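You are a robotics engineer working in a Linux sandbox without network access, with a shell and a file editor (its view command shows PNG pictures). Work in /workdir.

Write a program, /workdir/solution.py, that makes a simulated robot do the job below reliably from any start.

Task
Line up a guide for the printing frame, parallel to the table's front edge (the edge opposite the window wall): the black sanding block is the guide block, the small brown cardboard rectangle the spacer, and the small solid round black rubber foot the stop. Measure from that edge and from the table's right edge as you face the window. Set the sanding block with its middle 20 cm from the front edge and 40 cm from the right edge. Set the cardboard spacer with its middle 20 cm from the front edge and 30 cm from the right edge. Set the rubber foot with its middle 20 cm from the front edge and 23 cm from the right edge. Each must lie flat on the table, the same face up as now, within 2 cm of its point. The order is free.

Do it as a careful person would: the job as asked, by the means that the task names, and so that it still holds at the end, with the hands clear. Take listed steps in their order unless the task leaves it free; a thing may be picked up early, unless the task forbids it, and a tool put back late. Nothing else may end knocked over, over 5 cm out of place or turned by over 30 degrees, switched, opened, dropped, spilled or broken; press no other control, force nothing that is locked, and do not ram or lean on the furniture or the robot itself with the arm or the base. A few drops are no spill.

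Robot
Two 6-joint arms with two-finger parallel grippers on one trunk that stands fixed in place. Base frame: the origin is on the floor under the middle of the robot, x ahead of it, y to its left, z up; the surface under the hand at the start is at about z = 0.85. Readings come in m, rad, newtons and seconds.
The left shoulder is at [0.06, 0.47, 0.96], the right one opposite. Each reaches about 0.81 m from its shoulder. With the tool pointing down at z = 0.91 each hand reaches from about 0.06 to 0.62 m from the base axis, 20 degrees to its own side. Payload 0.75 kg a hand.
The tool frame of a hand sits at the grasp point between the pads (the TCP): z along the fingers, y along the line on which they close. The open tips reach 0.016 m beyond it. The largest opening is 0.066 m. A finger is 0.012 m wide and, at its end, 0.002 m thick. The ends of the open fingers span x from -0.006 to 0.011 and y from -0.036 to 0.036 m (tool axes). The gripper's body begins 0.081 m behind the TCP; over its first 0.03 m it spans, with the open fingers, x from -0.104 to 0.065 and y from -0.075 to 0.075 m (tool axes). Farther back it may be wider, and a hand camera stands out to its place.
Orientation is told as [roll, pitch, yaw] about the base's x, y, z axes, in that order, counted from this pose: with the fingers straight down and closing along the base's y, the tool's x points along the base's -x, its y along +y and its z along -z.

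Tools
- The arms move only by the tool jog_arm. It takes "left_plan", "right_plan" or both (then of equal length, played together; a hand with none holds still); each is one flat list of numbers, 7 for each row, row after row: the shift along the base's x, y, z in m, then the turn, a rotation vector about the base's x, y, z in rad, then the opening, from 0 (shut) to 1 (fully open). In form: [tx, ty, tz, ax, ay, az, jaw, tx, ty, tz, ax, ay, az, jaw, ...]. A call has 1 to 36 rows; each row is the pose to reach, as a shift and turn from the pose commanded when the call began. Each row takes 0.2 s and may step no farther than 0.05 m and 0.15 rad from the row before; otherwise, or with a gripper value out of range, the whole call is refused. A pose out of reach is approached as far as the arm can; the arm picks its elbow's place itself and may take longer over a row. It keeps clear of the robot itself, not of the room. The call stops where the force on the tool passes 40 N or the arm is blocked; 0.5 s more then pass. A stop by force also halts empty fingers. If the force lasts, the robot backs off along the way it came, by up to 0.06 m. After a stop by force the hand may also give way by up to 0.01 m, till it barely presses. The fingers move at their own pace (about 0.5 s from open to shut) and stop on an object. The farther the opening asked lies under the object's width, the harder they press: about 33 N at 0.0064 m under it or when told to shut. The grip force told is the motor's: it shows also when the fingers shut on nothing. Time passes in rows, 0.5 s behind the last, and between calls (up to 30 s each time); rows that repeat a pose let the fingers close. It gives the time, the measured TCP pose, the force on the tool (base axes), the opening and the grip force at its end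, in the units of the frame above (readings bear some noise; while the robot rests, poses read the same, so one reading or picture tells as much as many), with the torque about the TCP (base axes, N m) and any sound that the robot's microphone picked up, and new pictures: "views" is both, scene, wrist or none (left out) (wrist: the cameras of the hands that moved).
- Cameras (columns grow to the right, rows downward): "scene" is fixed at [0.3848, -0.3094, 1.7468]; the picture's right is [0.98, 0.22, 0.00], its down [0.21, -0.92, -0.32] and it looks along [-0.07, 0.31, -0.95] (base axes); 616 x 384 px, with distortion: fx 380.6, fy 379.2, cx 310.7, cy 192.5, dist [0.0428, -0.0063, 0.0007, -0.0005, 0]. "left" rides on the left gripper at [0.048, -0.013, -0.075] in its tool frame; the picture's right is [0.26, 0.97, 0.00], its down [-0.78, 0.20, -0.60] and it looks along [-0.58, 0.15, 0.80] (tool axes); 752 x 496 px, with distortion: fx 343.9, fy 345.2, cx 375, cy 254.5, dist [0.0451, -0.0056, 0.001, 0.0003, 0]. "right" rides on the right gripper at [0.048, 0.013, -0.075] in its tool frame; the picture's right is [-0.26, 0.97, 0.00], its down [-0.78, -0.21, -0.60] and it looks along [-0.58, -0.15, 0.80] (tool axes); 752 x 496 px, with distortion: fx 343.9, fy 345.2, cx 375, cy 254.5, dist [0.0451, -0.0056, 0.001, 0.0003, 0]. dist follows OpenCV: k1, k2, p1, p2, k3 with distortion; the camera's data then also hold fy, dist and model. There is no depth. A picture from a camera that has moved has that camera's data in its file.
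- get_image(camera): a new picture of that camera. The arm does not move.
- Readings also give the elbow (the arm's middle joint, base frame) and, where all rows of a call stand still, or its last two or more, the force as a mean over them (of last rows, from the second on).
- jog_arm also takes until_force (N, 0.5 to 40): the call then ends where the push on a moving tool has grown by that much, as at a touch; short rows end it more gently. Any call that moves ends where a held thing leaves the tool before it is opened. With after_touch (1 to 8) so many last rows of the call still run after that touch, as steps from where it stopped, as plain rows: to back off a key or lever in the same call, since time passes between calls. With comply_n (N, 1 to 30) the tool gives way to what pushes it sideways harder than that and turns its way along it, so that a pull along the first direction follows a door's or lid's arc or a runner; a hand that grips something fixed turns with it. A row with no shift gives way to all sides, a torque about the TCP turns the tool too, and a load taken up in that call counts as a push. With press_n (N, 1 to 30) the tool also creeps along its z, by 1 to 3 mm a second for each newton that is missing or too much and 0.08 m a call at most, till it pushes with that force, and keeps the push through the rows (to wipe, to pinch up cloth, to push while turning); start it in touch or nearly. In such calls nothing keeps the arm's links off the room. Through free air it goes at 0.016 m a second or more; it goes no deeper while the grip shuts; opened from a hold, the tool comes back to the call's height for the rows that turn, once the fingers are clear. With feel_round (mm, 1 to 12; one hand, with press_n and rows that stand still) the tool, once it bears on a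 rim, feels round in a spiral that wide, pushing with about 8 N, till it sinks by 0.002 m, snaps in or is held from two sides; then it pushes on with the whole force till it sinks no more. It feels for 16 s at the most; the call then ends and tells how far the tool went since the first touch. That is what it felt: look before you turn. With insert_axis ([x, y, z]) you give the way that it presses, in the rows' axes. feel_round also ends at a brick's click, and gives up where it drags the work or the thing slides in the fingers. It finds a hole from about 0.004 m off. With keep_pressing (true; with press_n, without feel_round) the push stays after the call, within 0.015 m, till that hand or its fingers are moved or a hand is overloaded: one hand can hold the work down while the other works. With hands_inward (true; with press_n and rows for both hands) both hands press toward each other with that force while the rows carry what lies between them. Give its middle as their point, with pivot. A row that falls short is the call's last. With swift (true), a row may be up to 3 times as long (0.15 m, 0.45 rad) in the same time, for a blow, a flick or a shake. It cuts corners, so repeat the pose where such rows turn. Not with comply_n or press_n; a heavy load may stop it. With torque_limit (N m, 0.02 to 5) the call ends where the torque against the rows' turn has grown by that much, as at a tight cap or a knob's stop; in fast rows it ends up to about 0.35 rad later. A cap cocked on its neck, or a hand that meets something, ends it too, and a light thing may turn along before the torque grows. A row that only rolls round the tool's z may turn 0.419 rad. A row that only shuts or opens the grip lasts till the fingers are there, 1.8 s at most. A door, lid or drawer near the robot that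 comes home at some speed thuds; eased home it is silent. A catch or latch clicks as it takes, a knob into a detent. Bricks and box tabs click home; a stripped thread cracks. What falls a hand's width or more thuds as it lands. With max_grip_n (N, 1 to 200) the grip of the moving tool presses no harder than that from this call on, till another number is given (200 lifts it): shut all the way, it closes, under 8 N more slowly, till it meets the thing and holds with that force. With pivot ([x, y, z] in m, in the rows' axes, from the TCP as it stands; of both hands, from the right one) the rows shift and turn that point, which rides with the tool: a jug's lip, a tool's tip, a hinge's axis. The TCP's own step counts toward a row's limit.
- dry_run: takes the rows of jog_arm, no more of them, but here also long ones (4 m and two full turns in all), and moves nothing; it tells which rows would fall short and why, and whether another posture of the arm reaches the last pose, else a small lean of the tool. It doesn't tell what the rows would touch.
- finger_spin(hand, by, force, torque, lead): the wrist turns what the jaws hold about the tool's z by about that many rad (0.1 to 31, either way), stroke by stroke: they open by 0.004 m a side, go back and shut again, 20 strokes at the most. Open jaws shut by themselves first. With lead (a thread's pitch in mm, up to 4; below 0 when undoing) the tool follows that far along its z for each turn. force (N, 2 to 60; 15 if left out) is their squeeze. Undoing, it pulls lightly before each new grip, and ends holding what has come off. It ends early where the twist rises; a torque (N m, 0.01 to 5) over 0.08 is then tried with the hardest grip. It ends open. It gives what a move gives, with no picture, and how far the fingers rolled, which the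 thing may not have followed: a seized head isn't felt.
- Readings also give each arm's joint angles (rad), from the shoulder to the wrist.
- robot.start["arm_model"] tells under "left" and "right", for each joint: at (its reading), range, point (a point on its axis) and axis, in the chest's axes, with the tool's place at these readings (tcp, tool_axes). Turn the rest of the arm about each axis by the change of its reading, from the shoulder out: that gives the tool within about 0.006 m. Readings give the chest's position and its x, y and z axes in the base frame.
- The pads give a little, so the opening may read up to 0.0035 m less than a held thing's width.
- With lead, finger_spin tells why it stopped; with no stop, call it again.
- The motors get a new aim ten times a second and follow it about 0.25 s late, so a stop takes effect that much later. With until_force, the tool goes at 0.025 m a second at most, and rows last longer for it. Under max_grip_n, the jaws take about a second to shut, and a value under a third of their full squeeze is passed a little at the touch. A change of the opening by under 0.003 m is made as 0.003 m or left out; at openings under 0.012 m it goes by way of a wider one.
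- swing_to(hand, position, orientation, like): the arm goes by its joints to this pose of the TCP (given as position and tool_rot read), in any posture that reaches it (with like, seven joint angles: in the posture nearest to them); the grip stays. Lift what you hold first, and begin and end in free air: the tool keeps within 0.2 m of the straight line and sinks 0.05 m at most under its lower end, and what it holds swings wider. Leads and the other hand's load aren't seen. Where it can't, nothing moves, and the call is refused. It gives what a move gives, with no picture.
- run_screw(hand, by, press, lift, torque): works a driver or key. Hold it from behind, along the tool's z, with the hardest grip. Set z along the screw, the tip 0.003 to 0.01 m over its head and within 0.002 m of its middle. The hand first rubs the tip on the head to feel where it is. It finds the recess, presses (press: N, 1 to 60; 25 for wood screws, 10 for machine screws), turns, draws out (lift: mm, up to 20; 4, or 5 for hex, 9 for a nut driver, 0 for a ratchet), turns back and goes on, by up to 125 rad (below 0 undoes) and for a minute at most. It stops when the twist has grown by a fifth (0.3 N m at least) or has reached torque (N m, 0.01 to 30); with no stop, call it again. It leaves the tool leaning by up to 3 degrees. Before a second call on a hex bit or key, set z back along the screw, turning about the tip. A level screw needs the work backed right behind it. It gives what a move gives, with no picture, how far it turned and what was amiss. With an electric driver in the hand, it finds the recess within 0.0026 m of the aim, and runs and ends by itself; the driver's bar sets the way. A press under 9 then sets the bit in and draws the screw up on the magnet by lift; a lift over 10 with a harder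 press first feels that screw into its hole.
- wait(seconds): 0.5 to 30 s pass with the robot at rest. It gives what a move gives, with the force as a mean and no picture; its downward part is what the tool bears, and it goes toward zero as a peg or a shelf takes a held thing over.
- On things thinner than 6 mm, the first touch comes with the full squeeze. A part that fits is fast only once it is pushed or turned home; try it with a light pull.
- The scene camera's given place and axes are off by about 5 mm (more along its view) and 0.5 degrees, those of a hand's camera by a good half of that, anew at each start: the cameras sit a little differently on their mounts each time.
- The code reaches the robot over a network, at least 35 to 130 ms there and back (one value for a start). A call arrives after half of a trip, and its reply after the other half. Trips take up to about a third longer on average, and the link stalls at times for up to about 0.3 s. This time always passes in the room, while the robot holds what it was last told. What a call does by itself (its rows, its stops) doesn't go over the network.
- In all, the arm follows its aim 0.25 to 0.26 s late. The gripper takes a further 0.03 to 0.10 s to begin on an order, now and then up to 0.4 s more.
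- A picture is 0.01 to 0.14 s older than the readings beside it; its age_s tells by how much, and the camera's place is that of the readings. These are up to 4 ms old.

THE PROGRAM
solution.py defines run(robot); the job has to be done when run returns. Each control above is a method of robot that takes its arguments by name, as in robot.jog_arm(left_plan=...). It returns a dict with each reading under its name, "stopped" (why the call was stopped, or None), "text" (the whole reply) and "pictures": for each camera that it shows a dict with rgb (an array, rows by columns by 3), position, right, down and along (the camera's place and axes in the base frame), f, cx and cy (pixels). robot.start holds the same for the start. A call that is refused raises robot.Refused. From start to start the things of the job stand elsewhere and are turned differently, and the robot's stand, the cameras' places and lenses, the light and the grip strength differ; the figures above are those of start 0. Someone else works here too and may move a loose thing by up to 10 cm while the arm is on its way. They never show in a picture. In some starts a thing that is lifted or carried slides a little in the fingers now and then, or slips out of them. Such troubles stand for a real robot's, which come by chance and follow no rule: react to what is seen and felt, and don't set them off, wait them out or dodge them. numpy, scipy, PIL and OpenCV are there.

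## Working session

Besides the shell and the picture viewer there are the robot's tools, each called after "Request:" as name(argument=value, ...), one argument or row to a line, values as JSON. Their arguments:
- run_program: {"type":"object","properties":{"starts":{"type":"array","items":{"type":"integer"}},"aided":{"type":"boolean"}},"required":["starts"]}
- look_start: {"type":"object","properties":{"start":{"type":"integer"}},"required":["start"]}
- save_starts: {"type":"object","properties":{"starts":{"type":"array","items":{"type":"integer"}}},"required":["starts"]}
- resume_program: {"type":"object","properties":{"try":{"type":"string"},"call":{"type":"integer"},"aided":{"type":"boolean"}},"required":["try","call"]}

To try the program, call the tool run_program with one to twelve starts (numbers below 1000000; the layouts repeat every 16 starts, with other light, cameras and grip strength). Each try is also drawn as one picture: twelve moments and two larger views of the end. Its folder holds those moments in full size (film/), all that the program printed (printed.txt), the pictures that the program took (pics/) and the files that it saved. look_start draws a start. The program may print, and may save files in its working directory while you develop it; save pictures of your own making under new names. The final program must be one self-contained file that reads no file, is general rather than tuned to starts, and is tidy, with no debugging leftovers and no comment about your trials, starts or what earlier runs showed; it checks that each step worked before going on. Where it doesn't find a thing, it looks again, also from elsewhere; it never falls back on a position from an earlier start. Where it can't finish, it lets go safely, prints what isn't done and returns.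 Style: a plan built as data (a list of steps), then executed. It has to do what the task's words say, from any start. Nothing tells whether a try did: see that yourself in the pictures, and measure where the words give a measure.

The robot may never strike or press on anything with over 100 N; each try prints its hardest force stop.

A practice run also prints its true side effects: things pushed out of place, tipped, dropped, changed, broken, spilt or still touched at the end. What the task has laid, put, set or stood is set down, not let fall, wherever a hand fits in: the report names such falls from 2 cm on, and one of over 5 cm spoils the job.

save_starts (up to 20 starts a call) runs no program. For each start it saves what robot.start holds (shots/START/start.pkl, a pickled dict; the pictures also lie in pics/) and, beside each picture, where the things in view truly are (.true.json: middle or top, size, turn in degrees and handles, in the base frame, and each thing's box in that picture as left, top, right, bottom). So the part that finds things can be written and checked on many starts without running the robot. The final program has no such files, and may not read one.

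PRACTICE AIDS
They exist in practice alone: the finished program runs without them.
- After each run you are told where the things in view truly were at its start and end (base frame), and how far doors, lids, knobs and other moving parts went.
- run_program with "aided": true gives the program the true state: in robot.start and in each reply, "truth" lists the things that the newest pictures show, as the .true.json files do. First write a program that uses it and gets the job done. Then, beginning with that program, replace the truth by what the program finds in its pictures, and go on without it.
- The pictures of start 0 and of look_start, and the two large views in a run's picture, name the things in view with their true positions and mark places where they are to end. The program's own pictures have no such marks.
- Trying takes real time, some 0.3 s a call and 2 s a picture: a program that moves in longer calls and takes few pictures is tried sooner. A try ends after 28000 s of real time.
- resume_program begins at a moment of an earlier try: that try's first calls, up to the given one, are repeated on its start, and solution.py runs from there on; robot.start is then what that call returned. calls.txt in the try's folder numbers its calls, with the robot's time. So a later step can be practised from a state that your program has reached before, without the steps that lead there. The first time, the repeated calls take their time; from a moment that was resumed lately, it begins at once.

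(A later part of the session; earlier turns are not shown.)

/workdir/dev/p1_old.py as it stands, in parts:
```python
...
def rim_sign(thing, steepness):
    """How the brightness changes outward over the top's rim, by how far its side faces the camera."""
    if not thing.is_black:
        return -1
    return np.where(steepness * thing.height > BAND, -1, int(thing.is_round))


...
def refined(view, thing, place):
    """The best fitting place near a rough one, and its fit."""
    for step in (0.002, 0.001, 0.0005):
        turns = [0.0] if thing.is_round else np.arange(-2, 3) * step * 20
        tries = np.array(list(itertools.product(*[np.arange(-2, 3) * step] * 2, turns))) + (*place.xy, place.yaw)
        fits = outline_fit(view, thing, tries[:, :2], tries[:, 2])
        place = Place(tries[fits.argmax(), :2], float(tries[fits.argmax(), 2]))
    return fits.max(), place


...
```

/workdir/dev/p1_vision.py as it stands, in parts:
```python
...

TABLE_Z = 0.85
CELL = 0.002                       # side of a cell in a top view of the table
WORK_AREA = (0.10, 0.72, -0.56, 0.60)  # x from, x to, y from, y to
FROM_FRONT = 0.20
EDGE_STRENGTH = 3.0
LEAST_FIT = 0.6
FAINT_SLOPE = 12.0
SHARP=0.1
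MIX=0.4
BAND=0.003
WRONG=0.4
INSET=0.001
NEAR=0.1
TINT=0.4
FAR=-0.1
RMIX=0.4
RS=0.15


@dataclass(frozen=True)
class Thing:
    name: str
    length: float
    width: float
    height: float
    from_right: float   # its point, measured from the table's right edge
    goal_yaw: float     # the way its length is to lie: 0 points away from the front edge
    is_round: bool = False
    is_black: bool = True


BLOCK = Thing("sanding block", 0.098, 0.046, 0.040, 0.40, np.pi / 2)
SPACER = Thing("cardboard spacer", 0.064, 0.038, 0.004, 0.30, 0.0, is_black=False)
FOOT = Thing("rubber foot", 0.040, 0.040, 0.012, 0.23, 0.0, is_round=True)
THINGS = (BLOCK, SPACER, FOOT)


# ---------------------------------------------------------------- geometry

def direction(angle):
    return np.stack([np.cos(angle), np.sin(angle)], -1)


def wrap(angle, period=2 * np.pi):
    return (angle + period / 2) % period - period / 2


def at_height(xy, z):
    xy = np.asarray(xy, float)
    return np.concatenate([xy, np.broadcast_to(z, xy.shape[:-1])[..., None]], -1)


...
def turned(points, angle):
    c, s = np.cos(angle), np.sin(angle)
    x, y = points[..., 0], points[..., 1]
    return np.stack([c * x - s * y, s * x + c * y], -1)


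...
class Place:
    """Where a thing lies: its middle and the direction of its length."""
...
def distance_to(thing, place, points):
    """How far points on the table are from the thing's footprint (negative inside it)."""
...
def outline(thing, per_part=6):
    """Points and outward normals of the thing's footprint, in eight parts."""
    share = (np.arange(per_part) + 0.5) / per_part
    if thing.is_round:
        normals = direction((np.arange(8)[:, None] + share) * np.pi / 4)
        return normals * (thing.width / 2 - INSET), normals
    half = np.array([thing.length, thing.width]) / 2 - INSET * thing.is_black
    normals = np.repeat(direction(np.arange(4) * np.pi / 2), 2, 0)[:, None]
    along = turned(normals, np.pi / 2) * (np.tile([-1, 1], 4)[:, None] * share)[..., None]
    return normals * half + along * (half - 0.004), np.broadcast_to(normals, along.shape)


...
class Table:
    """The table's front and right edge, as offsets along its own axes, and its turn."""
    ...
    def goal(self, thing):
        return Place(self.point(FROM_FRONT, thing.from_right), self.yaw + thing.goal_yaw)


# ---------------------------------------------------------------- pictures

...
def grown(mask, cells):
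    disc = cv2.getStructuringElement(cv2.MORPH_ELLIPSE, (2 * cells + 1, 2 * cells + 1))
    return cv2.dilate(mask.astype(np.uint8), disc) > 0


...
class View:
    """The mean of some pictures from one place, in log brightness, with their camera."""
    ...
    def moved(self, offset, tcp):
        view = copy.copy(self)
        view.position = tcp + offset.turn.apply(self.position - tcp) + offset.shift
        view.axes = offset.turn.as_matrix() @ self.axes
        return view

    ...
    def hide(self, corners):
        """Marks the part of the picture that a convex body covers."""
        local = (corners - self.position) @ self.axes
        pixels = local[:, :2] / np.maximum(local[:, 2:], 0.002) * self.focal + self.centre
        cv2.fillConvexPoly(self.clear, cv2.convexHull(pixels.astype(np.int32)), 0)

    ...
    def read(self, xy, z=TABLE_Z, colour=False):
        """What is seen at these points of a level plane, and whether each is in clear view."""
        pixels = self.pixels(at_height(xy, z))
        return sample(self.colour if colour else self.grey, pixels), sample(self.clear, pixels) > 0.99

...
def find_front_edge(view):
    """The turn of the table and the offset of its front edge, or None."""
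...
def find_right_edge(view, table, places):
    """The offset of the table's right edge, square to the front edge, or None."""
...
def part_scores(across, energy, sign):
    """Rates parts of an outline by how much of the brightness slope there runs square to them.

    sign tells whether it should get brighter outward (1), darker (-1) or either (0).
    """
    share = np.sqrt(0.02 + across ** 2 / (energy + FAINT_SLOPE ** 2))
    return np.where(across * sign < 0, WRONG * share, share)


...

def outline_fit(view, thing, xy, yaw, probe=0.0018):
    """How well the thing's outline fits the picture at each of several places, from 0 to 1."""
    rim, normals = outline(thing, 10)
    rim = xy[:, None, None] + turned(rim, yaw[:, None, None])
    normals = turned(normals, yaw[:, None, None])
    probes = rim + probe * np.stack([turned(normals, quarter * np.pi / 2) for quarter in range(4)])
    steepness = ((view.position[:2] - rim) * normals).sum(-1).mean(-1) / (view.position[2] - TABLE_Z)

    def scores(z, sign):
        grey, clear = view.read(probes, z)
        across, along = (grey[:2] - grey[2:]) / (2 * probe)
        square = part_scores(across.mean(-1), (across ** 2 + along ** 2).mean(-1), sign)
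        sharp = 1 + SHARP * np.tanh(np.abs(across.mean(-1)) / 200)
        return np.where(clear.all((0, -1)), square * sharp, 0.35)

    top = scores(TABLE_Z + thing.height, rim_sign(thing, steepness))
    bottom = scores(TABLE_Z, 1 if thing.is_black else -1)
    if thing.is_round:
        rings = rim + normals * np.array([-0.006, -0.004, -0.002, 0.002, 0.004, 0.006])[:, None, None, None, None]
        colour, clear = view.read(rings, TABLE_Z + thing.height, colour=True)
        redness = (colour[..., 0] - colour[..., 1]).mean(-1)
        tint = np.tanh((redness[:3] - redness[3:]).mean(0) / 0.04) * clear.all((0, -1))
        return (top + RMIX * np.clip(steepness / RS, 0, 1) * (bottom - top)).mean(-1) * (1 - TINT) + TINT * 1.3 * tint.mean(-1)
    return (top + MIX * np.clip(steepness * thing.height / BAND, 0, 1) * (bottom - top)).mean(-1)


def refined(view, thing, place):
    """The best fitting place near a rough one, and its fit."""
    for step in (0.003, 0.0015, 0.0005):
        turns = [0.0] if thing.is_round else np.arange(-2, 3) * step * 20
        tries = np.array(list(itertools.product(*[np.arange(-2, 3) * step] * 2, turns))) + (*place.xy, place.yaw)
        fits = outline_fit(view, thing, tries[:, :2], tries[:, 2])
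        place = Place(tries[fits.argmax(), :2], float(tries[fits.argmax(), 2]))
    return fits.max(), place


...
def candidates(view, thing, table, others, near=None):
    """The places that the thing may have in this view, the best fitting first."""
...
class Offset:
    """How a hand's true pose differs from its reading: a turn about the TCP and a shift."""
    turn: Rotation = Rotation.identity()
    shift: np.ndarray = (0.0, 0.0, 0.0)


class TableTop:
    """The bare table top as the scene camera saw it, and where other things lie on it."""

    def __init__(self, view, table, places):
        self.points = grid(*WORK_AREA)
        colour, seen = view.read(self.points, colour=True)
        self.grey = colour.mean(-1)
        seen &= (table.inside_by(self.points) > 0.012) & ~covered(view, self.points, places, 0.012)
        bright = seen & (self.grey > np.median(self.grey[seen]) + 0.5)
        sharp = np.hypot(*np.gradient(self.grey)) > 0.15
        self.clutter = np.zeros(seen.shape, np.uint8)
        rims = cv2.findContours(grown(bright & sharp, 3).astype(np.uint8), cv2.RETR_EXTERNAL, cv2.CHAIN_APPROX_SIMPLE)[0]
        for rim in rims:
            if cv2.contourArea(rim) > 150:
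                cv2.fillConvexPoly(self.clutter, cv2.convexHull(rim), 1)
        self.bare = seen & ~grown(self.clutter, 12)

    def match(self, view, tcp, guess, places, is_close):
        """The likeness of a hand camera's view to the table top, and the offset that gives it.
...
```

```bash
cd /workdir/dev; cp p1_old.py p1_vision.py; python - <<'E'
s=open('p1_vision.py').read()
a=s.index("TABLE_Z = 0.85"); b=s.index("# ---------------------------------------------------------------- geometry")
s=s[:a]+'''TABLE_Z = 0.85
FROM_FRONT = 0.20
WORK_AREA = (0.10, 0.72, -0.56, 0.60)   # x from, x to, y from, y to

CELL = 0.002            # side of a cell in a top view of the table
EDGE_STRENGTH = 3.0     # an edge of the table stands out this many times from its mottling
FAINT_SLOPE = 12.0      # log brightness per metre: fainter outlines count for less
VISIBLE_SIDE = 0.003    # a thing's side shows as a dark band from this apparent width on
LEAST_FIT = 0.6         # of a thing's outline
LEAST_LIKENESS = 0.35   # of a hand camera's view and the table top

FULL_OPENING = 0.066
FINGER_END = np.array([0.0025, 0.0, 0.016])   # in the tool frame
WRIST = np.array([0.0, 0.0, -0.2])            # in the tool frame
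EASY_REACH, SAFE_REACH, FULL_REACH = 0.53, 0.578, 0.59   # from the shoulder to the wrist
MOST_TWIST = 2.2        # of the hand against its arm
LEANS = np.radians([0, 8, 16, 24])
CARRY_HEIGHT = 0.013
TRAVEL_Z = 0.97
JOINT_SLACK = 0.025     # a command may run this far before the soft joints follow it
LEAST_ROOM, AMPLE_ROOM = 0.004, 0.012

TOLERANCE = 0.02
MOST_PLANS = 14

PARKING = {"left": (0.30, 0.58, 1.08), "right": (0.27, -0.60, 1.08)}
LOOKOUTS = (("right", (0.28, -0.26, 1.05)), ("right", (0.21, -0.34, 1.08)), ("right", (0.20, -0.10, 1.06)),
            ("left", (0.20, 0.12, 1.06)), ("left", (0.21, 0.34, 1.08)))


@dataclass(frozen=True)
class Thing:
    name: str
    length: float
    width: float
    height: float
    from_right: float   # its point, measured from the table's right edge
    goal_yaw: float     # the way its length is to lie: 0 points away from the front edge
    bite: float         # how far the fingers go down past its top
    squeeze: float      # in newtons
    is_round: bool = False
    is_black: bool = True


SPACER = Thing("cardboard spacer", 0.064, 0.038, 0.004, 0.30, 0.0, 0.004, 10, is_black=False)
FOOT = Thing("rubber foot", 0.040, 0.040, 0.012, 0.23, 0.0, 0.012, 15, is_round=True)
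BLOCK = Thing("sanding block", 0.098, 0.046, 0.040, 0.40, np.pi / 2, 0.027, 15)
THINGS = (SPACER, FOOT, BLOCK)


class StepFailed(Exception):
    """A step's check showed that it did not work."""


'''+s[b:]
s=s.replace("(thing.width / 2 - INSET)","(thing.width / 2 - 0.001)").replace("INSET * thing.is_black","0.001 * thing.is_black")
s=s.replace("WRONG * share","0.4 * share").replace("SHARP *","0.1 *")
s=s.replace("np.where(steepness * thing.height > BAND, -1, int(thing.is_round))","np.where(steepness * thing.height > VISIBLE_SIDE, -1, 0)")
s=s.replace("""    return (top + MIX * np.clip(steepness * thing.height / BAND, 0, 1) * (bottom - top)).mean(-1)
""","""    fit = (top + 0.4 * np.clip(steepness * thing.height / VISIBLE_SIDE, 0, 1) * (bottom - top)).mean(-1)
    return 0.6 * fit + 0.5 * tint_step(view, thing, rim, normals) if thing.is_round else fit
""")
s=s.replace('''def outline_fit(view''','''def tint_step(view, thing, rim, normals):
    """How clearly it is redder inside an outline than outside: rubber is, its shadow is not."""
    rings = np.stack([rim + normals * step for step in (-0.006, -0.004, -0.002, 0.002, 0.004, 0.006)])
    colour, clear = view.read(rings, TABLE_Z + thing.height, colour=True)
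    redness = (colour[..., 0] - colour[..., 1]).mean(-1)
    return (np.tanh((redness[:3] - redness[3:]).mean(0) / 0.04) * clear.all((0, -1))).mean(-1)


def outline_fit(view''')
s=s.replace("for step in (0.002, 0.001, 0.0005):","for step in (0.003, 0.0015, 0.0005):")
s=s.replace("""                cv2.fillConvexPoly(self.clutter, cv2.convexHull(rim), 1)
        self.bare = seen & ~grown(self.clutter, 12)
""","""                cv2.fillConvexPoly(clutter, cv2.convexHull(rim), 1)
        self.to_clutter = CELL * cv2.distanceTransform(1 - clutter, cv2.DIST_L2, 5)
        self.bare = seen & (self.to_clutter > 0.024)

    def distance_to_clutter(self, points):
        cells = np.rint((points - self.points[0, 0]) / CELL).astype(int)
        return self.to_clutter[tuple(np.clip(cells, 0, np.subtract(self.grey.shape, 1)).T)]
""").replace("self.clutter = np.zeros","clutter = np.zeros")
open('p1_vision.py','w').write(s)
E
cat > p2_motion.py <<'E'


# ---------------------------------------------------------------- the hands

FINGERS_DOWN = Rotation.from_matrix(np.diag([-1.0, 1.0, -1.0]))
NO_TURN = np.zeros(3)
UP = np.array([0.0, 0.0, 1.0])


@dataclass(frozen=True, eq=False)
class Pose:
    position: np.ndarray
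    rotation: Rotation = FINGERS_DOWN

    def shifted(self, shift):
        return Pose(np.add(self.position, shift), self.rotation)

    def point(self, local):
        return self.position + self.rotation.apply(local)


def finger_hull(opening, side, heights, margin=0.0):
    """Corners of one tapering finger in the tool frame, at these heights over its end."""
    return np.array([[x, side * (opening / 2 + y), FINGER_END[2] - height] for height in heights
                     for x in (-0.006 - 0.13 * height - margin, 0.011 + 0.31 * height + margin)
                     for y in (-margin, 0.003 + 0.41 * height + margin)])


class Hand:
    """One arm and its gripper. Poses given to it are true ones: it allows for its offset."""

    def __init__(self, robot, side):
        self.robot, self.side = robot, side
        self.shoulder = np.add(robot.start["chest position"], robot.start["arm_model"][side]["point"][1])
        self.offset = Offset()
        self.opening = FULL_OPENING
        self.is_parked = False
        self._note(robot.start)

    def _note(self, reply):
        rotation = Rotation.from_euler("xyz", reply[f"{self.side}_tool_rot"]) * FINGERS_DOWN
        self.reading = Pose(np.array(reply[f"{self.side}_position"]), rotation)
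        self.gap = reply[f"{self.side}_finger_gap"]

    @property
    def pose(self):
        return Pose(self.reading.position + self.offset.shift, self.offset.turn * self.reading.rotation)

    def way_to(self, pose):
        """The shift and the turn that are left to a pose."""
        turn = self.offset.turn.inv() * pose.rotation * self.reading.rotation.inv()
        return pose.position - self.pose.position, turn.as_rotvec()

    def arm_to(self, pose):
        """The line from the shoulder to the wrist at a pose."""
        wrist = (self.offset.turn.inv() * pose.rotation).apply(WRIST)
        return pose.position - self.offset.shift + wrist - self.shoulder

    def within_reach(self, pose):
        """The pose, drawn toward the shoulder at the same height where it lies too far out."""
        arm = self.arm_to(pose)
        share = np.sqrt(SAFE_REACH ** 2 - arm[2] ** 2) / np.linalg.norm(arm[:2])
        return pose.shifted(at_height(arm[:2] * min(share - 1, 0), 0))

    def jog(self, shift, turn=NO_TURN, row=0.035, views="none", **options):
        count = int(np.ceil(max(np.linalg.norm(shift) / row, np.linalg.norm(turn) / 0.12, 1)))
        shares = np.r_[np.arange(1, count + 1) / count, 1]
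        rows = np.column_stack([np.outer(shares, np.r_[shift, turn]), np.full(count + 1, self.opening / FULL_OPENING)])
        reply = self.robot.jog_arm(**{f"{self.side}_plan": rows.ravel().tolist()}, views=views, **options)
        self._note(reply)
        self.is_parked = False
        if reply["stopped"]:
            raise StepFailed(f"the {self.side} hand was stopped: {reply['stopped']}")
        return reply

    def move_to(self, pose):
        self.jog(*self.way_to(pose))

    def settle_over(self, pose):
        """Takes up the joints' slack until the hand stands right over a pose, at its present height."""
        for _ in range(5):
            shift, turn = self.way_to(pose)
            if np.linalg.norm(shift[:2]) < 0.002 and np.linalg.norm(turn) < 0.02:
                break
            self.jog(at_height(shift[:2], 0), turn)
        if np.linalg.norm(self.way_to(pose)[0][:2]) > 0.008:
            raise StepFailed(f"the {self.side} hand does not get to its place")

    def rise_to(self, z):
        """Goes straight up, in short steps as long as the fingers are near the table."""
        start = self.pose
        for _ in range(10):
            missing = z - self.pose.position[2]
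            if missing < 0.003:
                break
            shift, turn = self.way_to(start)
            is_clear = self.pose.position[2] > start.position[2] + 0.02
            self.jog(at_height(shift[:2], missing if is_clear else min(missing, 0.015)), turn, row=0.02)

    def lower_to(self, pose, until_touch):
        """Goes straight down to a pose, or feels on from there for the table. Gives the height left."""
        lag = 0.0
        for _ in range(40):
            shift, turn = self.way_to(pose)
            height = -shift[2]
            if height < (-0.015 if until_touch else 0.002):
                break
            step = np.clip(0.4 * height, 0.003, 0.012)
            self.jog(at_height(0.7 * shift[:2], -step), 0.7 * turn)
            sunk = height + self.way_to(pose)[0][2]
            lag = lag + step - sunk if sunk < step / 2 else 0.0
            if lag > (0.004 if height < 0.008 else JOINT_SLACK):
                self.jog(UP * min(lag, 0.008))
                break
        return -self.way_to(pose)[0][2]

    def open_to(self, opening):
        self.opening = opening
        self.jog(np.zeros(3))

    def shut(self, force):
        self.opening = 0.0
        self.jog(np.zeros(3), max_grip_n=force)

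    def holds(self, thing):
        return thing.width - 0.009 < self.gap < thing.width + 0.005

    def look(self):
        """The hand camera's view as the readings place it, without the fingers."""
        view = View([self.jog(np.zeros(3), views="wrist")["pictures"][self.side]])
        for side in (-1, 1):
            view.hide(self.reading.point(finger_hull(self.gap, side, (-0.004, 0.071), 0.003)))
        return view

    def park(self):
        if not self.is_parked:
            self.rise_to(TRAVEL_Z)
            self.opening = FULL_OPENING
            self.jog(np.subtract(PARKING[self.side], self.reading.position),
                     (FINGERS_DOWN * self.reading.rotation.inv()).as_rotvec())
            self.is_parked = True


# ---------------------------------------------------------------- what is known of the table

class Workplace:
    """The table, the places of the things on it, and the ways to look for them."""

    def __init__(self, robot):
        self.robot = robot
        self.hands = {side: Hand(robot, side) for side in PARKING}
        self.table = Table(0.0, WORK_AREA[0], WORK_AREA[2])
        self.is_measured = False
        self.places = {}
        self.ruled_out = []   # (thing, place): seen from afar, but not from near
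        self.scene = self.top = None

    def survey(self):
        """Finds the things, and the table's edges if they are not known yet."""
        self.look_from_afar()
        if not self.is_measured:
            self.measure_table()
        self.note_things()
        for view in self.other_views(lambda: len(self.places) < len(THINGS)):
            for thing in THINGS:
                if thing not in self.places and (place := self.find(view, thing)):
                    self.places[thing] = place
        self.top = TableTop(self.scene, self.table, self.places)

    def look_from_afar(self):
        for hand in self.hands.values():
            hand.park()
        self.scene = View([self.robot.get_image(camera="scene")["pictures"]["scene"] for _ in range(3)])

    def note_things(self):
        expected, self.places = self.places, {}
        for thing in THINGS:
            if place := self.find(self.scene, thing, expected.get(thing)):
                self.places[thing] = place

    def find(self, view, thing, expected=None, near=None):
        """The thing's place in a view, or None. Of places that fit alike, the expected one is taken."""
        def rating(fit, place):
            return fit + 0.08 * (expected is not None and apart(place, expected) < 0.02)

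        others = {other: place for other, place in self.places.items() if other is not thing}
        wrong = [place for other, place in self.ruled_out if other is thing and view is self.scene]
        found = [(fit, place) for fit, place in candidates(view, thing, self.table, others, near)
                 if fit > LEAST_FIT and all(apart(place, spot) > 0.008 for spot in wrong)]
        return max(found, key=lambda pair: rating(*pair))[1] if found else None

    def other_views(self, is_needed):
        """Views of the hand cameras from one lookout after the other, as long as they are needed."""
        for side, position in LOOKOUTS:
            if not is_needed():
                break
            for hand in self.hands.values():
                if hand.side != side:
                    hand.park()
            self.top = TableTop(self.scene, self.table, self.places)
            if view := self.look_from(self.hands[side], Pose(np.array(position))):
                yield view

    def look_from(self, hand, pose, is_close=False):
        """A hand camera's view from a pose, which also renews the hand's offset; None if it matches nothing."""
        hand.move_to(hand.within_reach(pose))
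        view = hand.look()
        likeness, offset = self.top.match(view, hand.reading.position, hand.offset, self.places, is_close)
        if likeness < LEAST_LIKENESS:
            return None
        hand.offset = offset
        return view.moved(offset, hand.reading.position)

    def measure_table(self):
        """Finds the front edge, then the right one, which is short in view and so has to be seen twice."""
        front = find_front_edge(self.scene)
        for view in self.other_views(lambda: front is None):
            front = find_front_edge(view)
        if front is None:
            raise StepFailed("the table's front edge is not found")
        self.table = Table(*front, WORK_AREA[2])
        self.note_things()
        sightings = []
        for view in itertools.chain([self.scene], self.other_views(lambda: not self.is_measured)):
            right = find_right_edge(view, self.table, self.places)
            if right is not None:
                agreeing = [earlier for earlier in sightings if abs(earlier - right) < 0.006]
                self.table = replace(self.table, right=np.mean([right, *agreeing]))
                self.is_measured = bool(agreeing)
                sightings.append(right)
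        if not self.is_measured:
            raise StepFailed("the table's right edge is not found for sure")

    def room(self, points, places):
        """The least sideways distance from points in space to the clutter and the things that are as high."""
        gaps = [self.top.distance_to_clutter(points[points[:, 2] < TABLE_Z + 0.05, :2])]
        gaps += [distance_to(thing, place, points[points[:, 2] < TABLE_Z + thing.height + 0.005, :2])
                 for thing, place in places.items()]
        return np.concatenate(gaps).min(initial=1.0)


def apart(place, other):
    return np.linalg.norm(place.xy - other.xy)


def turn_between(thing, place, other):
    """The least turn that lays the thing the way it lies at the other place."""
    return 0.0 if thing.is_round else wrap(other.yaw - place.yaw, np.pi)


def is_at(thing, place, goal, tolerance):
    """Whether the thing's middle is within a tolerance of the goal's, and its ends are not far askew."""
    return apart(place, goal) < tolerance and abs(turn_between(thing, place, goal)) * thing.length / 2 < 0.7 * tolerance


# ---------------------------------------------------------------- the plan

@dataclass(frozen=True, eq=False)
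class Grasp:
    """A hand that closes across a thing's width, facing a heading and leaning its fingers toward it."""
    hand: Hand
    heading: float
    lean: float

    def turned_by(self, angle):
        return replace(self, heading=self.heading + angle)

    def pose(self, thing, place):
        rotation = Rotation.from_euler("yz", [-self.lean, self.heading]) * FINGERS_DOWN
        middle = at_height(place.xy, TABLE_Z + thing.height - thing.bite / 2 + 0.006 * np.sin(self.lean))
        return Pose(middle - rotation.apply(FINGER_END - UP * thing.bite / 2), rotation)

    def strain(self, thing, place):
        """How awkward this grasp is for the arm: 0 at best, infinite where it is out of reach."""
        arm = self.hand.arm_to(self.pose(thing, place))
        reach, twist = np.linalg.norm(arm), abs(self.heading - np.arctan2(arm[1], arm[0]))
        if reach > SAFE_REACH or twist > MOST_TWIST:
            return np.inf
        return 150 * max(reach - EASY_REACH, 0) + 6 * self.lean + twist

    def fingers(self, thing, place, opening):
        heights = np.arange(0, 0.061, 0.005)
        return self.pose(thing, place).point(np.vstack([finger_hull(opening, side, heights) for side in (-1, 1)]))


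@dataclass(eq=False)
class Move:
    """One thing's way from one place to another."""
    thing: Thing
    grasp: Grasp
    source: Place
    target: Place
    cost: float = 0.0
    offset_at_target: Offset = None

    @property
    def grasp_at_target(self):
        return self.grasp.turned_by(turn_between(self.thing, self.source, self.target))


@dataclass(frozen=True, eq=False)
class Step:
    action: object
    move: Move


def best_opening(work, grasp, thing, place, others):
    """The opening that leaves the fingers most room toward both the thing and its neighbours, and that room."""
    openings = np.linspace(FULL_OPENING, thing.width + 2 * LEAST_ROOM + 0.001, 5)
    rooms = [min((opening - thing.width) / 2, work.room(grasp.fingers(thing, place, opening), others))
             for opening in openings]
    return openings[np.argmax(rooms)], max(rooms)


def room_on_the_way(work, move, others):
    """The room that the carried thing and the fingers have along the move and where it is set down."""
    thing, turn = move.thing, turn_between(move.thing, move.source, move.target)
    rim = outline(thing)[0].reshape(-1, 2)
    points = [at_height(move.target.xy + turned(rim, move.target.yaw), TABLE_Z)]
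    for share in np.linspace(0, 1, 2 + int(apart(move.source, move.target) / 0.015))[1:]:
        place = Place(move.source.xy + share * (move.target.xy - move.source.xy), move.source.yaw + share * turn)
        points.append(at_height(place.xy + turned(rim, place.yaw), TABLE_Z + CARRY_HEIGHT))
        points.append(move.grasp.turned_by(share * turn).fingers(thing, place, thing.width) + UP * CARRY_HEIGHT)
    return work.room(np.vstack(points), others)


def best_move(work, places, thing, target):
    """The easiest move that brings the thing to a target in a straight line, or None."""
    source = places[thing]
    others = {other: place for other, place in places.items() if other is not thing}
    turns = np.arange(8) * np.pi / 4 if thing.is_round else np.array([0, np.pi])
    moves = []
    for hand, heading, lean in itertools.product(work.hands.values(), wrap(source.yaw + turns), LEANS):
        move = Move(thing, Grasp(hand, heading, lean), source, target)
        move.cost = max(move.grasp.strain(thing, source), move.grasp_at_target.strain(thing, target))
        if move.cost < np.inf:
            room = min(best_opening(work, move.grasp, thing, source, others)[1],
                       best_opening(work, move.grasp_at_target, thing, target, others)[1] + 0.003)
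            move.cost += 1500 * max(min(AMPLE_ROOM, (FULL_OPENING - thing.width) / 2) - room, 0)
            moves += [move] if room > LEAST_ROOM else []
    moves.sort(key=lambda move: move.cost)
    return next((move for move in moves if room_on_the_way(work, move, others) > LEAST_ROOM), None)


def best_direct_move(work, places, things):
    """The move of one of the things to its goal; the first of them that is about as easy as any."""
    moves = [move for thing in things if (move := best_move(work, places, thing, work.table.goal(thing)))]
    return next((move for move in moves if move.cost < min(other.cost for other in moves) + 8), None)


def best_interim_move(work, places, things):
    """The move to a free spot after which one of the things can go to its goal, or None."""
    table = work.table
    spots = [table.point(x, y) for x in np.arange(0.06, 0.22, 0.05) for y in np.arange(0.08, 0.70, 0.04)]
    detours = [(thing, Place(spot, table.goal(thing).yaw)) for thing in places for spot in spots]
    detours.sort(key=lambda pair: apart(pair[1], places[pair[0]]) + apart(pair[1], table.goal(pair[0]))
                 + (pair[0] not in things))
    for thing, spot in detours:
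        move = best_move(work, places, thing, spot)
        if move and best_direct_move(work, {**places, thing: spot}, things):
            return move
    return None


def make_plan(work, things):
    """The steps that bring these things to their goals, as far as a way is found."""
    places, things, moves = dict(work.places), set(things), []
    while things and len(moves) < 8:
        left = [thing for thing in THINGS if thing in things]
        if move := best_direct_move(work, places, left):
            things.remove(move.thing)
        elif move := best_interim_move(work, places, left):
            things.add(move.thing)
        else:
            break
        places[move.thing] = move.target
        moves.append(move)
    return [Step(action, move) for move in moves for action in (view_target, aim, grip, carry, set_down, check)]


# ---------------------------------------------------------------- the steps

def look_closely(work, grasp, thing, place):
    """A hand camera's view of a place: first from high up, to find the hand's offset, then from near."""
    pose = grasp.pose(thing, place)
    back = pose.rotation.apply([0.0, 0.0, -1.0])
    behind = at_height(-direction(grasp.heading), 0.0)
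    for distance, drawn_back in ((0.14, 0.03), (0.19, 0.07), (0.17, -0.02)):
        if high := work.look_from(grasp.hand, pose.shifted(distance * back + drawn_back * behind)):
            near = pose.shifted(0.09 * back / back[2] + 0.035 * behind)
            return [view for view in (work.look_from(grasp.hand, near, is_close=True), high) if view]
    raise StepFailed(f"the {grasp.hand.side} hand's camera does not recognise the table")


def view_target(work, move):
    """Learns the hand's offset over the target while it is still empty."""
    look_closely(work, move.grasp_at_target, move.thing, move.target)
    move.offset_at_target = move.grasp.hand.offset


def aim(work, move):
    """Finds the thing from near and checks that it still lies where the plan has it."""
    thing = move.thing
    views = look_closely(work, move.grasp, thing, move.source)
    place = next(filter(None, (work.find(view, thing, move.source, move.source.xy) for view in views)), None)
    if place is None:
        work.ruled_out.append((thing, work.places.pop(thing)))
        raise StepFailed(f"the {thing.name} is not where it was seen")
    work.places[thing] = place
    if not is_at(thing, place, move.source, 0.02):
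        raise StepFailed(f"the {thing.name} has moved")
    move.grasp = move.grasp.turned_by(turn_between(thing, move.source, place))
    move.source = place


def others_than(work, thing):
    return {other: place for other, place in work.places.items() if other is not thing}


def grip(work, move):
    """Comes straight down round the thing and closes; a low thing is taken with the fingers on the table."""
    thing, hand = move.thing, move.grasp.hand
    pose = move.grasp.pose(thing, move.source)
    hand.opening = best_opening(work, move.grasp, thing, move.source, others_than(work, thing))[0]
    hand.move_to(hand.within_reach(pose.shifted(UP * 0.065)))
    hand.move_to(pose.shifted(UP * (thing.bite + 0.022)))
    hand.settle_over(pose)
    if hand.lower_to(pose, until_touch=thing.bite >= thing.height) > 0.009:
        raise StepFailed(f"the fingers met something over the {thing.name}")
    hand.shut(thing.squeeze)
    if not hand.holds(thing):
        raise StepFailed(f"the fingers missed the {thing.name}")


def carry(work, move):
    """Lifts the thing just clear of the table and brings it over its target, in short stretches."""
    thing, hand = move.thing, move.grasp.hand
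    start, first_offset = hand.pose, hand.offset
    hand.rise_to(start.position[2] + CARRY_HEIGHT)
    end = move.grasp_at_target.pose(thing, move.target)
    turn = (end.rotation * start.rotation.inv()).as_rotvec()
    for share in np.linspace(0, 1, 2 + int(apart(move.source, move.target) / 0.06))[1:]:
        hand.offset = first_offset.toward(move.offset_at_target, share)
        shift, twist = hand.way_to(Pose(start.position + share * (end.position - start.position),
                                        Rotation.from_rotvec(share * turn) * start.rotation))
        height = hand.pose.position[2] - start.position[2]
        hand.jog(at_height(shift[:2], np.clip(height, CARRY_HEIGHT, 0.03) - height), twist, row=0.015)
        if not hand.holds(thing):
            raise StepFailed(f"the {thing.name} slipped out of the fingers")
    hand.settle_over(end)


def set_down(work, move):
    """Lowers the thing until the table bears it, lets go and rises."""
    thing, grasp = move.thing, move.grasp_at_target
    if grasp.hand.lower_to(grasp.pose(thing, move.target), until_touch=True) > 0.015:
        raise StepFailed(f"the {thing.name} met something over its place")
    work.places[thing] = move.target
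    grasp.hand.open_to(best_opening(work, grasp, thing, move.target, others_than(work, thing))[0])
    grasp.hand.rise_to(TRAVEL_Z)


def check(work, move):
    """Looks at the whole table: the rest of the plan holds only if all lies as it expects."""
    expected = dict(work.places)
    work.survey()
    for thing, place in expected.items():
        if thing not in work.places or not is_at(thing, work.places[thing], place, 0.015):
            raise StepFailed(f"the {thing.name} does not lie where it should")


def let_go(hand):
    """Sets down whatever the hand may hold, opens it and takes it up."""
    if hand.opening == 0.0:
        if hand.gap > 0.01:
            hand.lower_to(Pose(at_height(hand.pose.position[:2], TABLE_Z + FINGER_END[2]), hand.pose.rotation), True)
        hand.open_to(min(hand.gap + 0.014, FULL_OPENING))
    hand.rise_to(TRAVEL_Z)


def things_astray(work, tolerance):
    return [thing for thing in THINGS if thing not in work.places
            or not is_at(thing, work.places[thing], work.table.goal(thing), tolerance)]


def run(robot):
    work = Workplace(robot)
    is_surveyed = False
    for attempt in range(MOST_PLANS):
        try:
            if not is_surveyed:
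                work.survey()
            astray = things_astray(work, min(0.007 + 0.001 * attempt, 0.013))
            if not astray:
                break
            plan = make_plan(work, [thing for thing in astray if thing in work.places])
            for step in plan:
                step.action(work, step.move)
            is_surveyed = bool(plan)
        except (StepFailed, robot.Refused) as failure:
            print(f"Planning anew: {failure}")
            is_surveyed = False
            for hand in work.hands.values():
                let_go(hand)
    for hand in work.hands.values():
        hand.park()
    for thing in things_astray(work, TOLERANCE):
        print(f"Not done: the {thing.name} is not at its point.")
E
python - <<'E'
s=open('/workdir/dev/p1_vision.py').read()
s=s.replace('''    shift: np.ndarray = (0.0, 0.0, 0.0)
''','''    shift: np.ndarray = (0.0, 0.0, 0.0)

    def toward(self, other, share):
        turn = Rotation.from_rotvec(share * (other.turn * self.turn.inv()).as_rotvec()) * self.turn
        return Offset(turn, self.shift + share * np.subtract(other.shift, self.shift))
''')
open('/workdir/dev/p1_vision.py','w').write(s)
E
cat > p3_debug.py <<'E'


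# ---- development wrapper (not part of the final file)
import pickle, time
_LOG = []; _TR = open('trace.txt', 'w'); _S = {}
def _t(*a):
    with np.printoptions(precision=1, suppress=True, linewidth=220): print(*a, file=_TR, flush=True)
def _mm(v): return np.asarray(v, float) * 1000
class _Spy:
    def __init__(self, robot): self.r = robot; self.start = robot.start; self.Refused = robot.Refused; self.n = 0
    def jog_arm(self, **k):
        r = self.r.jog_arm(**k); self.n += 1
        h = 'left' if 'left_plan' in k else 'right'; last = np.array(k[h + '_plan'][-7:])
        _t('   %3d t%6.1f %s cmd' % (self.n, r['time_s'], h[0]), _mm(last[:3]), np.degrees(last[3:6]), '-> p', _mm(r[h + '_position']), np.degrees(r[h + '_tool_rot']),
           'F', np.array(r[h + '_ft_force']), 'gap %.1f gf %.1f' % (r[h + '_finger_gap'] * 1000, r[h + '_grasp_force']), r['stopped'] or '', [v for q, v in r.items() if 'sound' in q or 'heard' in q] or '')
        self._keep(r); return r
    def get_image(self, **k):
        r = self.r.get_image(**k); self.n += 1; self._keep(r); return r
    def _keep(self, r):
        if r.get('pictures'):
            tr = {t['name']: t for t in r.get('truth') or [] if t['name'] in [x.name for x in THINGS]}
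            if tr and 'scene' not in r['pictures'] or tr and _S.get('tr') != str(tr):
                _t('      truth', *[(n[:6], _mm(t['centre']), t['yaw'], t['tilt']) for n, t in tr.items()]); _S['tr'] = str(tr)
def _wrap(owner, name, after):
    f = getattr(owner, name) if not isinstance(owner, dict) else owner[name]
    def g(*a, **k):
        t0 = time.process_time(); r = f(*a, **k); after(r, time.process_time() - t0, *a, **k); return r
    g.__name__ = name
    owner.__setitem__(name, g) if isinstance(owner, dict) else setattr(owner, name, g)
_wrap(TableTop, 'match', lambda r, dt, s, v, tcp, g, p, c: _t('   MATCH close' if c else '   MATCH far', '%.2f' % r[0], np.degrees(r[1].turn.as_rotvec()), _mm(r[1].shift), '%.1fs' % dt))
_wrap(globals(), 'candidates', lambda r, dt, v, th, *a: _t('   CAND', th.name, 'scene' if v.position[2] > 1.4 else 'wrist', [('%.2f' % f, _mm(p.xy), round(float(np.degrees(p.yaw)), 1)) for f, p in r[:3]], '%.1fs' % dt))
_wrap(globals(), 'find_right_edge', lambda r, dt, *a: _t('   RIGHT', r))
_wrap(globals(), 'find_front_edge', lambda r, dt, *a: _t('   FRONT', r))
_wrap(Hand, 'lower_to', lambda r, dt, h, pose, *a, **k: _t('   LOWERED left %.1f raw %.1f' % (r * 1000, (h.reading.position[2] - pose.position[2]) * 1000), 'xy', _mm(h.way_to(pose)[0][:2]), 'rot', np.degrees(h.way_to(pose)[1])))
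_wrap(globals(), 'make_plan', lambda r, dt, *a: _t('PLAN %.1fs' % dt, *['\n  %s %s head %.0f lean %.0f %s -> %s cost %.1f' % (s.move.thing.name, s.move.grasp.hand.side, np.degrees(s.move.grasp.heading), np.degrees(s.move.grasp.lean), _mm(s.move.source.xy).round(), _mm(s.move.target.xy).round(), s.move.cost) for s in r[::6]]))
def _sv(r, dt, w):
    _S['w'] = w; _t('SURVEY', *[(t.name[:6], _mm(p.xy - w.table.goal(t).xy), round(float(np.degrees(turn_between(t, w.table.goal(t), p))), 1)) for t, p in w.places.items()])
_wrap(Workplace, 'survey', _sv)
def _step(name):
    f = globals()[name]
    def g(w, m):
        _t('STEP', name, m.thing.name)
        try: f(w, m)
        except Exception as e: _t('FAILED', e); raise
    globals()[name] = g
for _n in ('view_target', 'aim', 'grip', 'carry', 'set_down', 'check'): _step(_n)
_run = run
def run(robot):
    _run(_Spy(robot))
E
cat > build.py <<'E'
import sys
parts=['p1_vision.py','p2_motion.py']+([] if 'final' in sys.argv else ['p3_debug.py'])
open('/workdir/solution.py','w').write(''.join(open('/workdir/dev/'+p).read() for p in parts))
E
python build.py; python t3.py; cd /tmp && python -c "
import sys; sys.path.insert(0,'/workdir'); import solution"
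```

```text
Traceback (most recent call last):
  File "/workdir/dev/t3.py", line 10, in <module>
    it=pickle.load(open(f'/workdir/dev/view{s}.pkl','rb')); P={th:[q for t,q in it['places'].items() if t.name==th.name][0] for th in THINGS}
  File "<string>", line 31, in __hash__
AttributeError: 'Thing' object has no attribute 'bite'
```

```bash
cd /workdir/dev; (python mk_views.py > /tmp/mk.txt 2>&1; python t3.py > /tmp/t3.txt 2>&1) > /dev/null 2>&1 &
echo started
```

```text
started
```

Request:
run_program(
  starts=[2],
  aided=true,
)

```text
start 2: the program ran to its end; ended at 192 s after 147 calls; force stops 0; side effects: none; picture: runs/008_start2/film.png
truly, at the start (base frame, m): sanding block middle [0.275, 0.101, 0.87], turned -90.0 degrees; work table middle [0.865, 0.454, 0.425], turned -90.0 degrees; cardboard spacer middle [0.282, -0.041, 0.852], turned -90.0 degrees; rubber foot middle [0.307, -0.226, 0.856], turned -123.0 degrees; printing screen middle [0.7, -0.023, 0.859], turned -77.0 degrees
truly, at the end (base frame, m): sanding block middle [0.401, 0.084, 0.87], turned -90.0 degrees; work table middle [0.865, 0.454, 0.425], turned -90.0 degrees; cardboard spacer middle [0.399, -0.01, 0.852], turned -90.0 degrees; rubber foot middle [0.397, -0.08, 0.856], turned -124.0 degrees; squeegee middle [0.544, 0.499, 0.861], turned -86.0 degrees
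```

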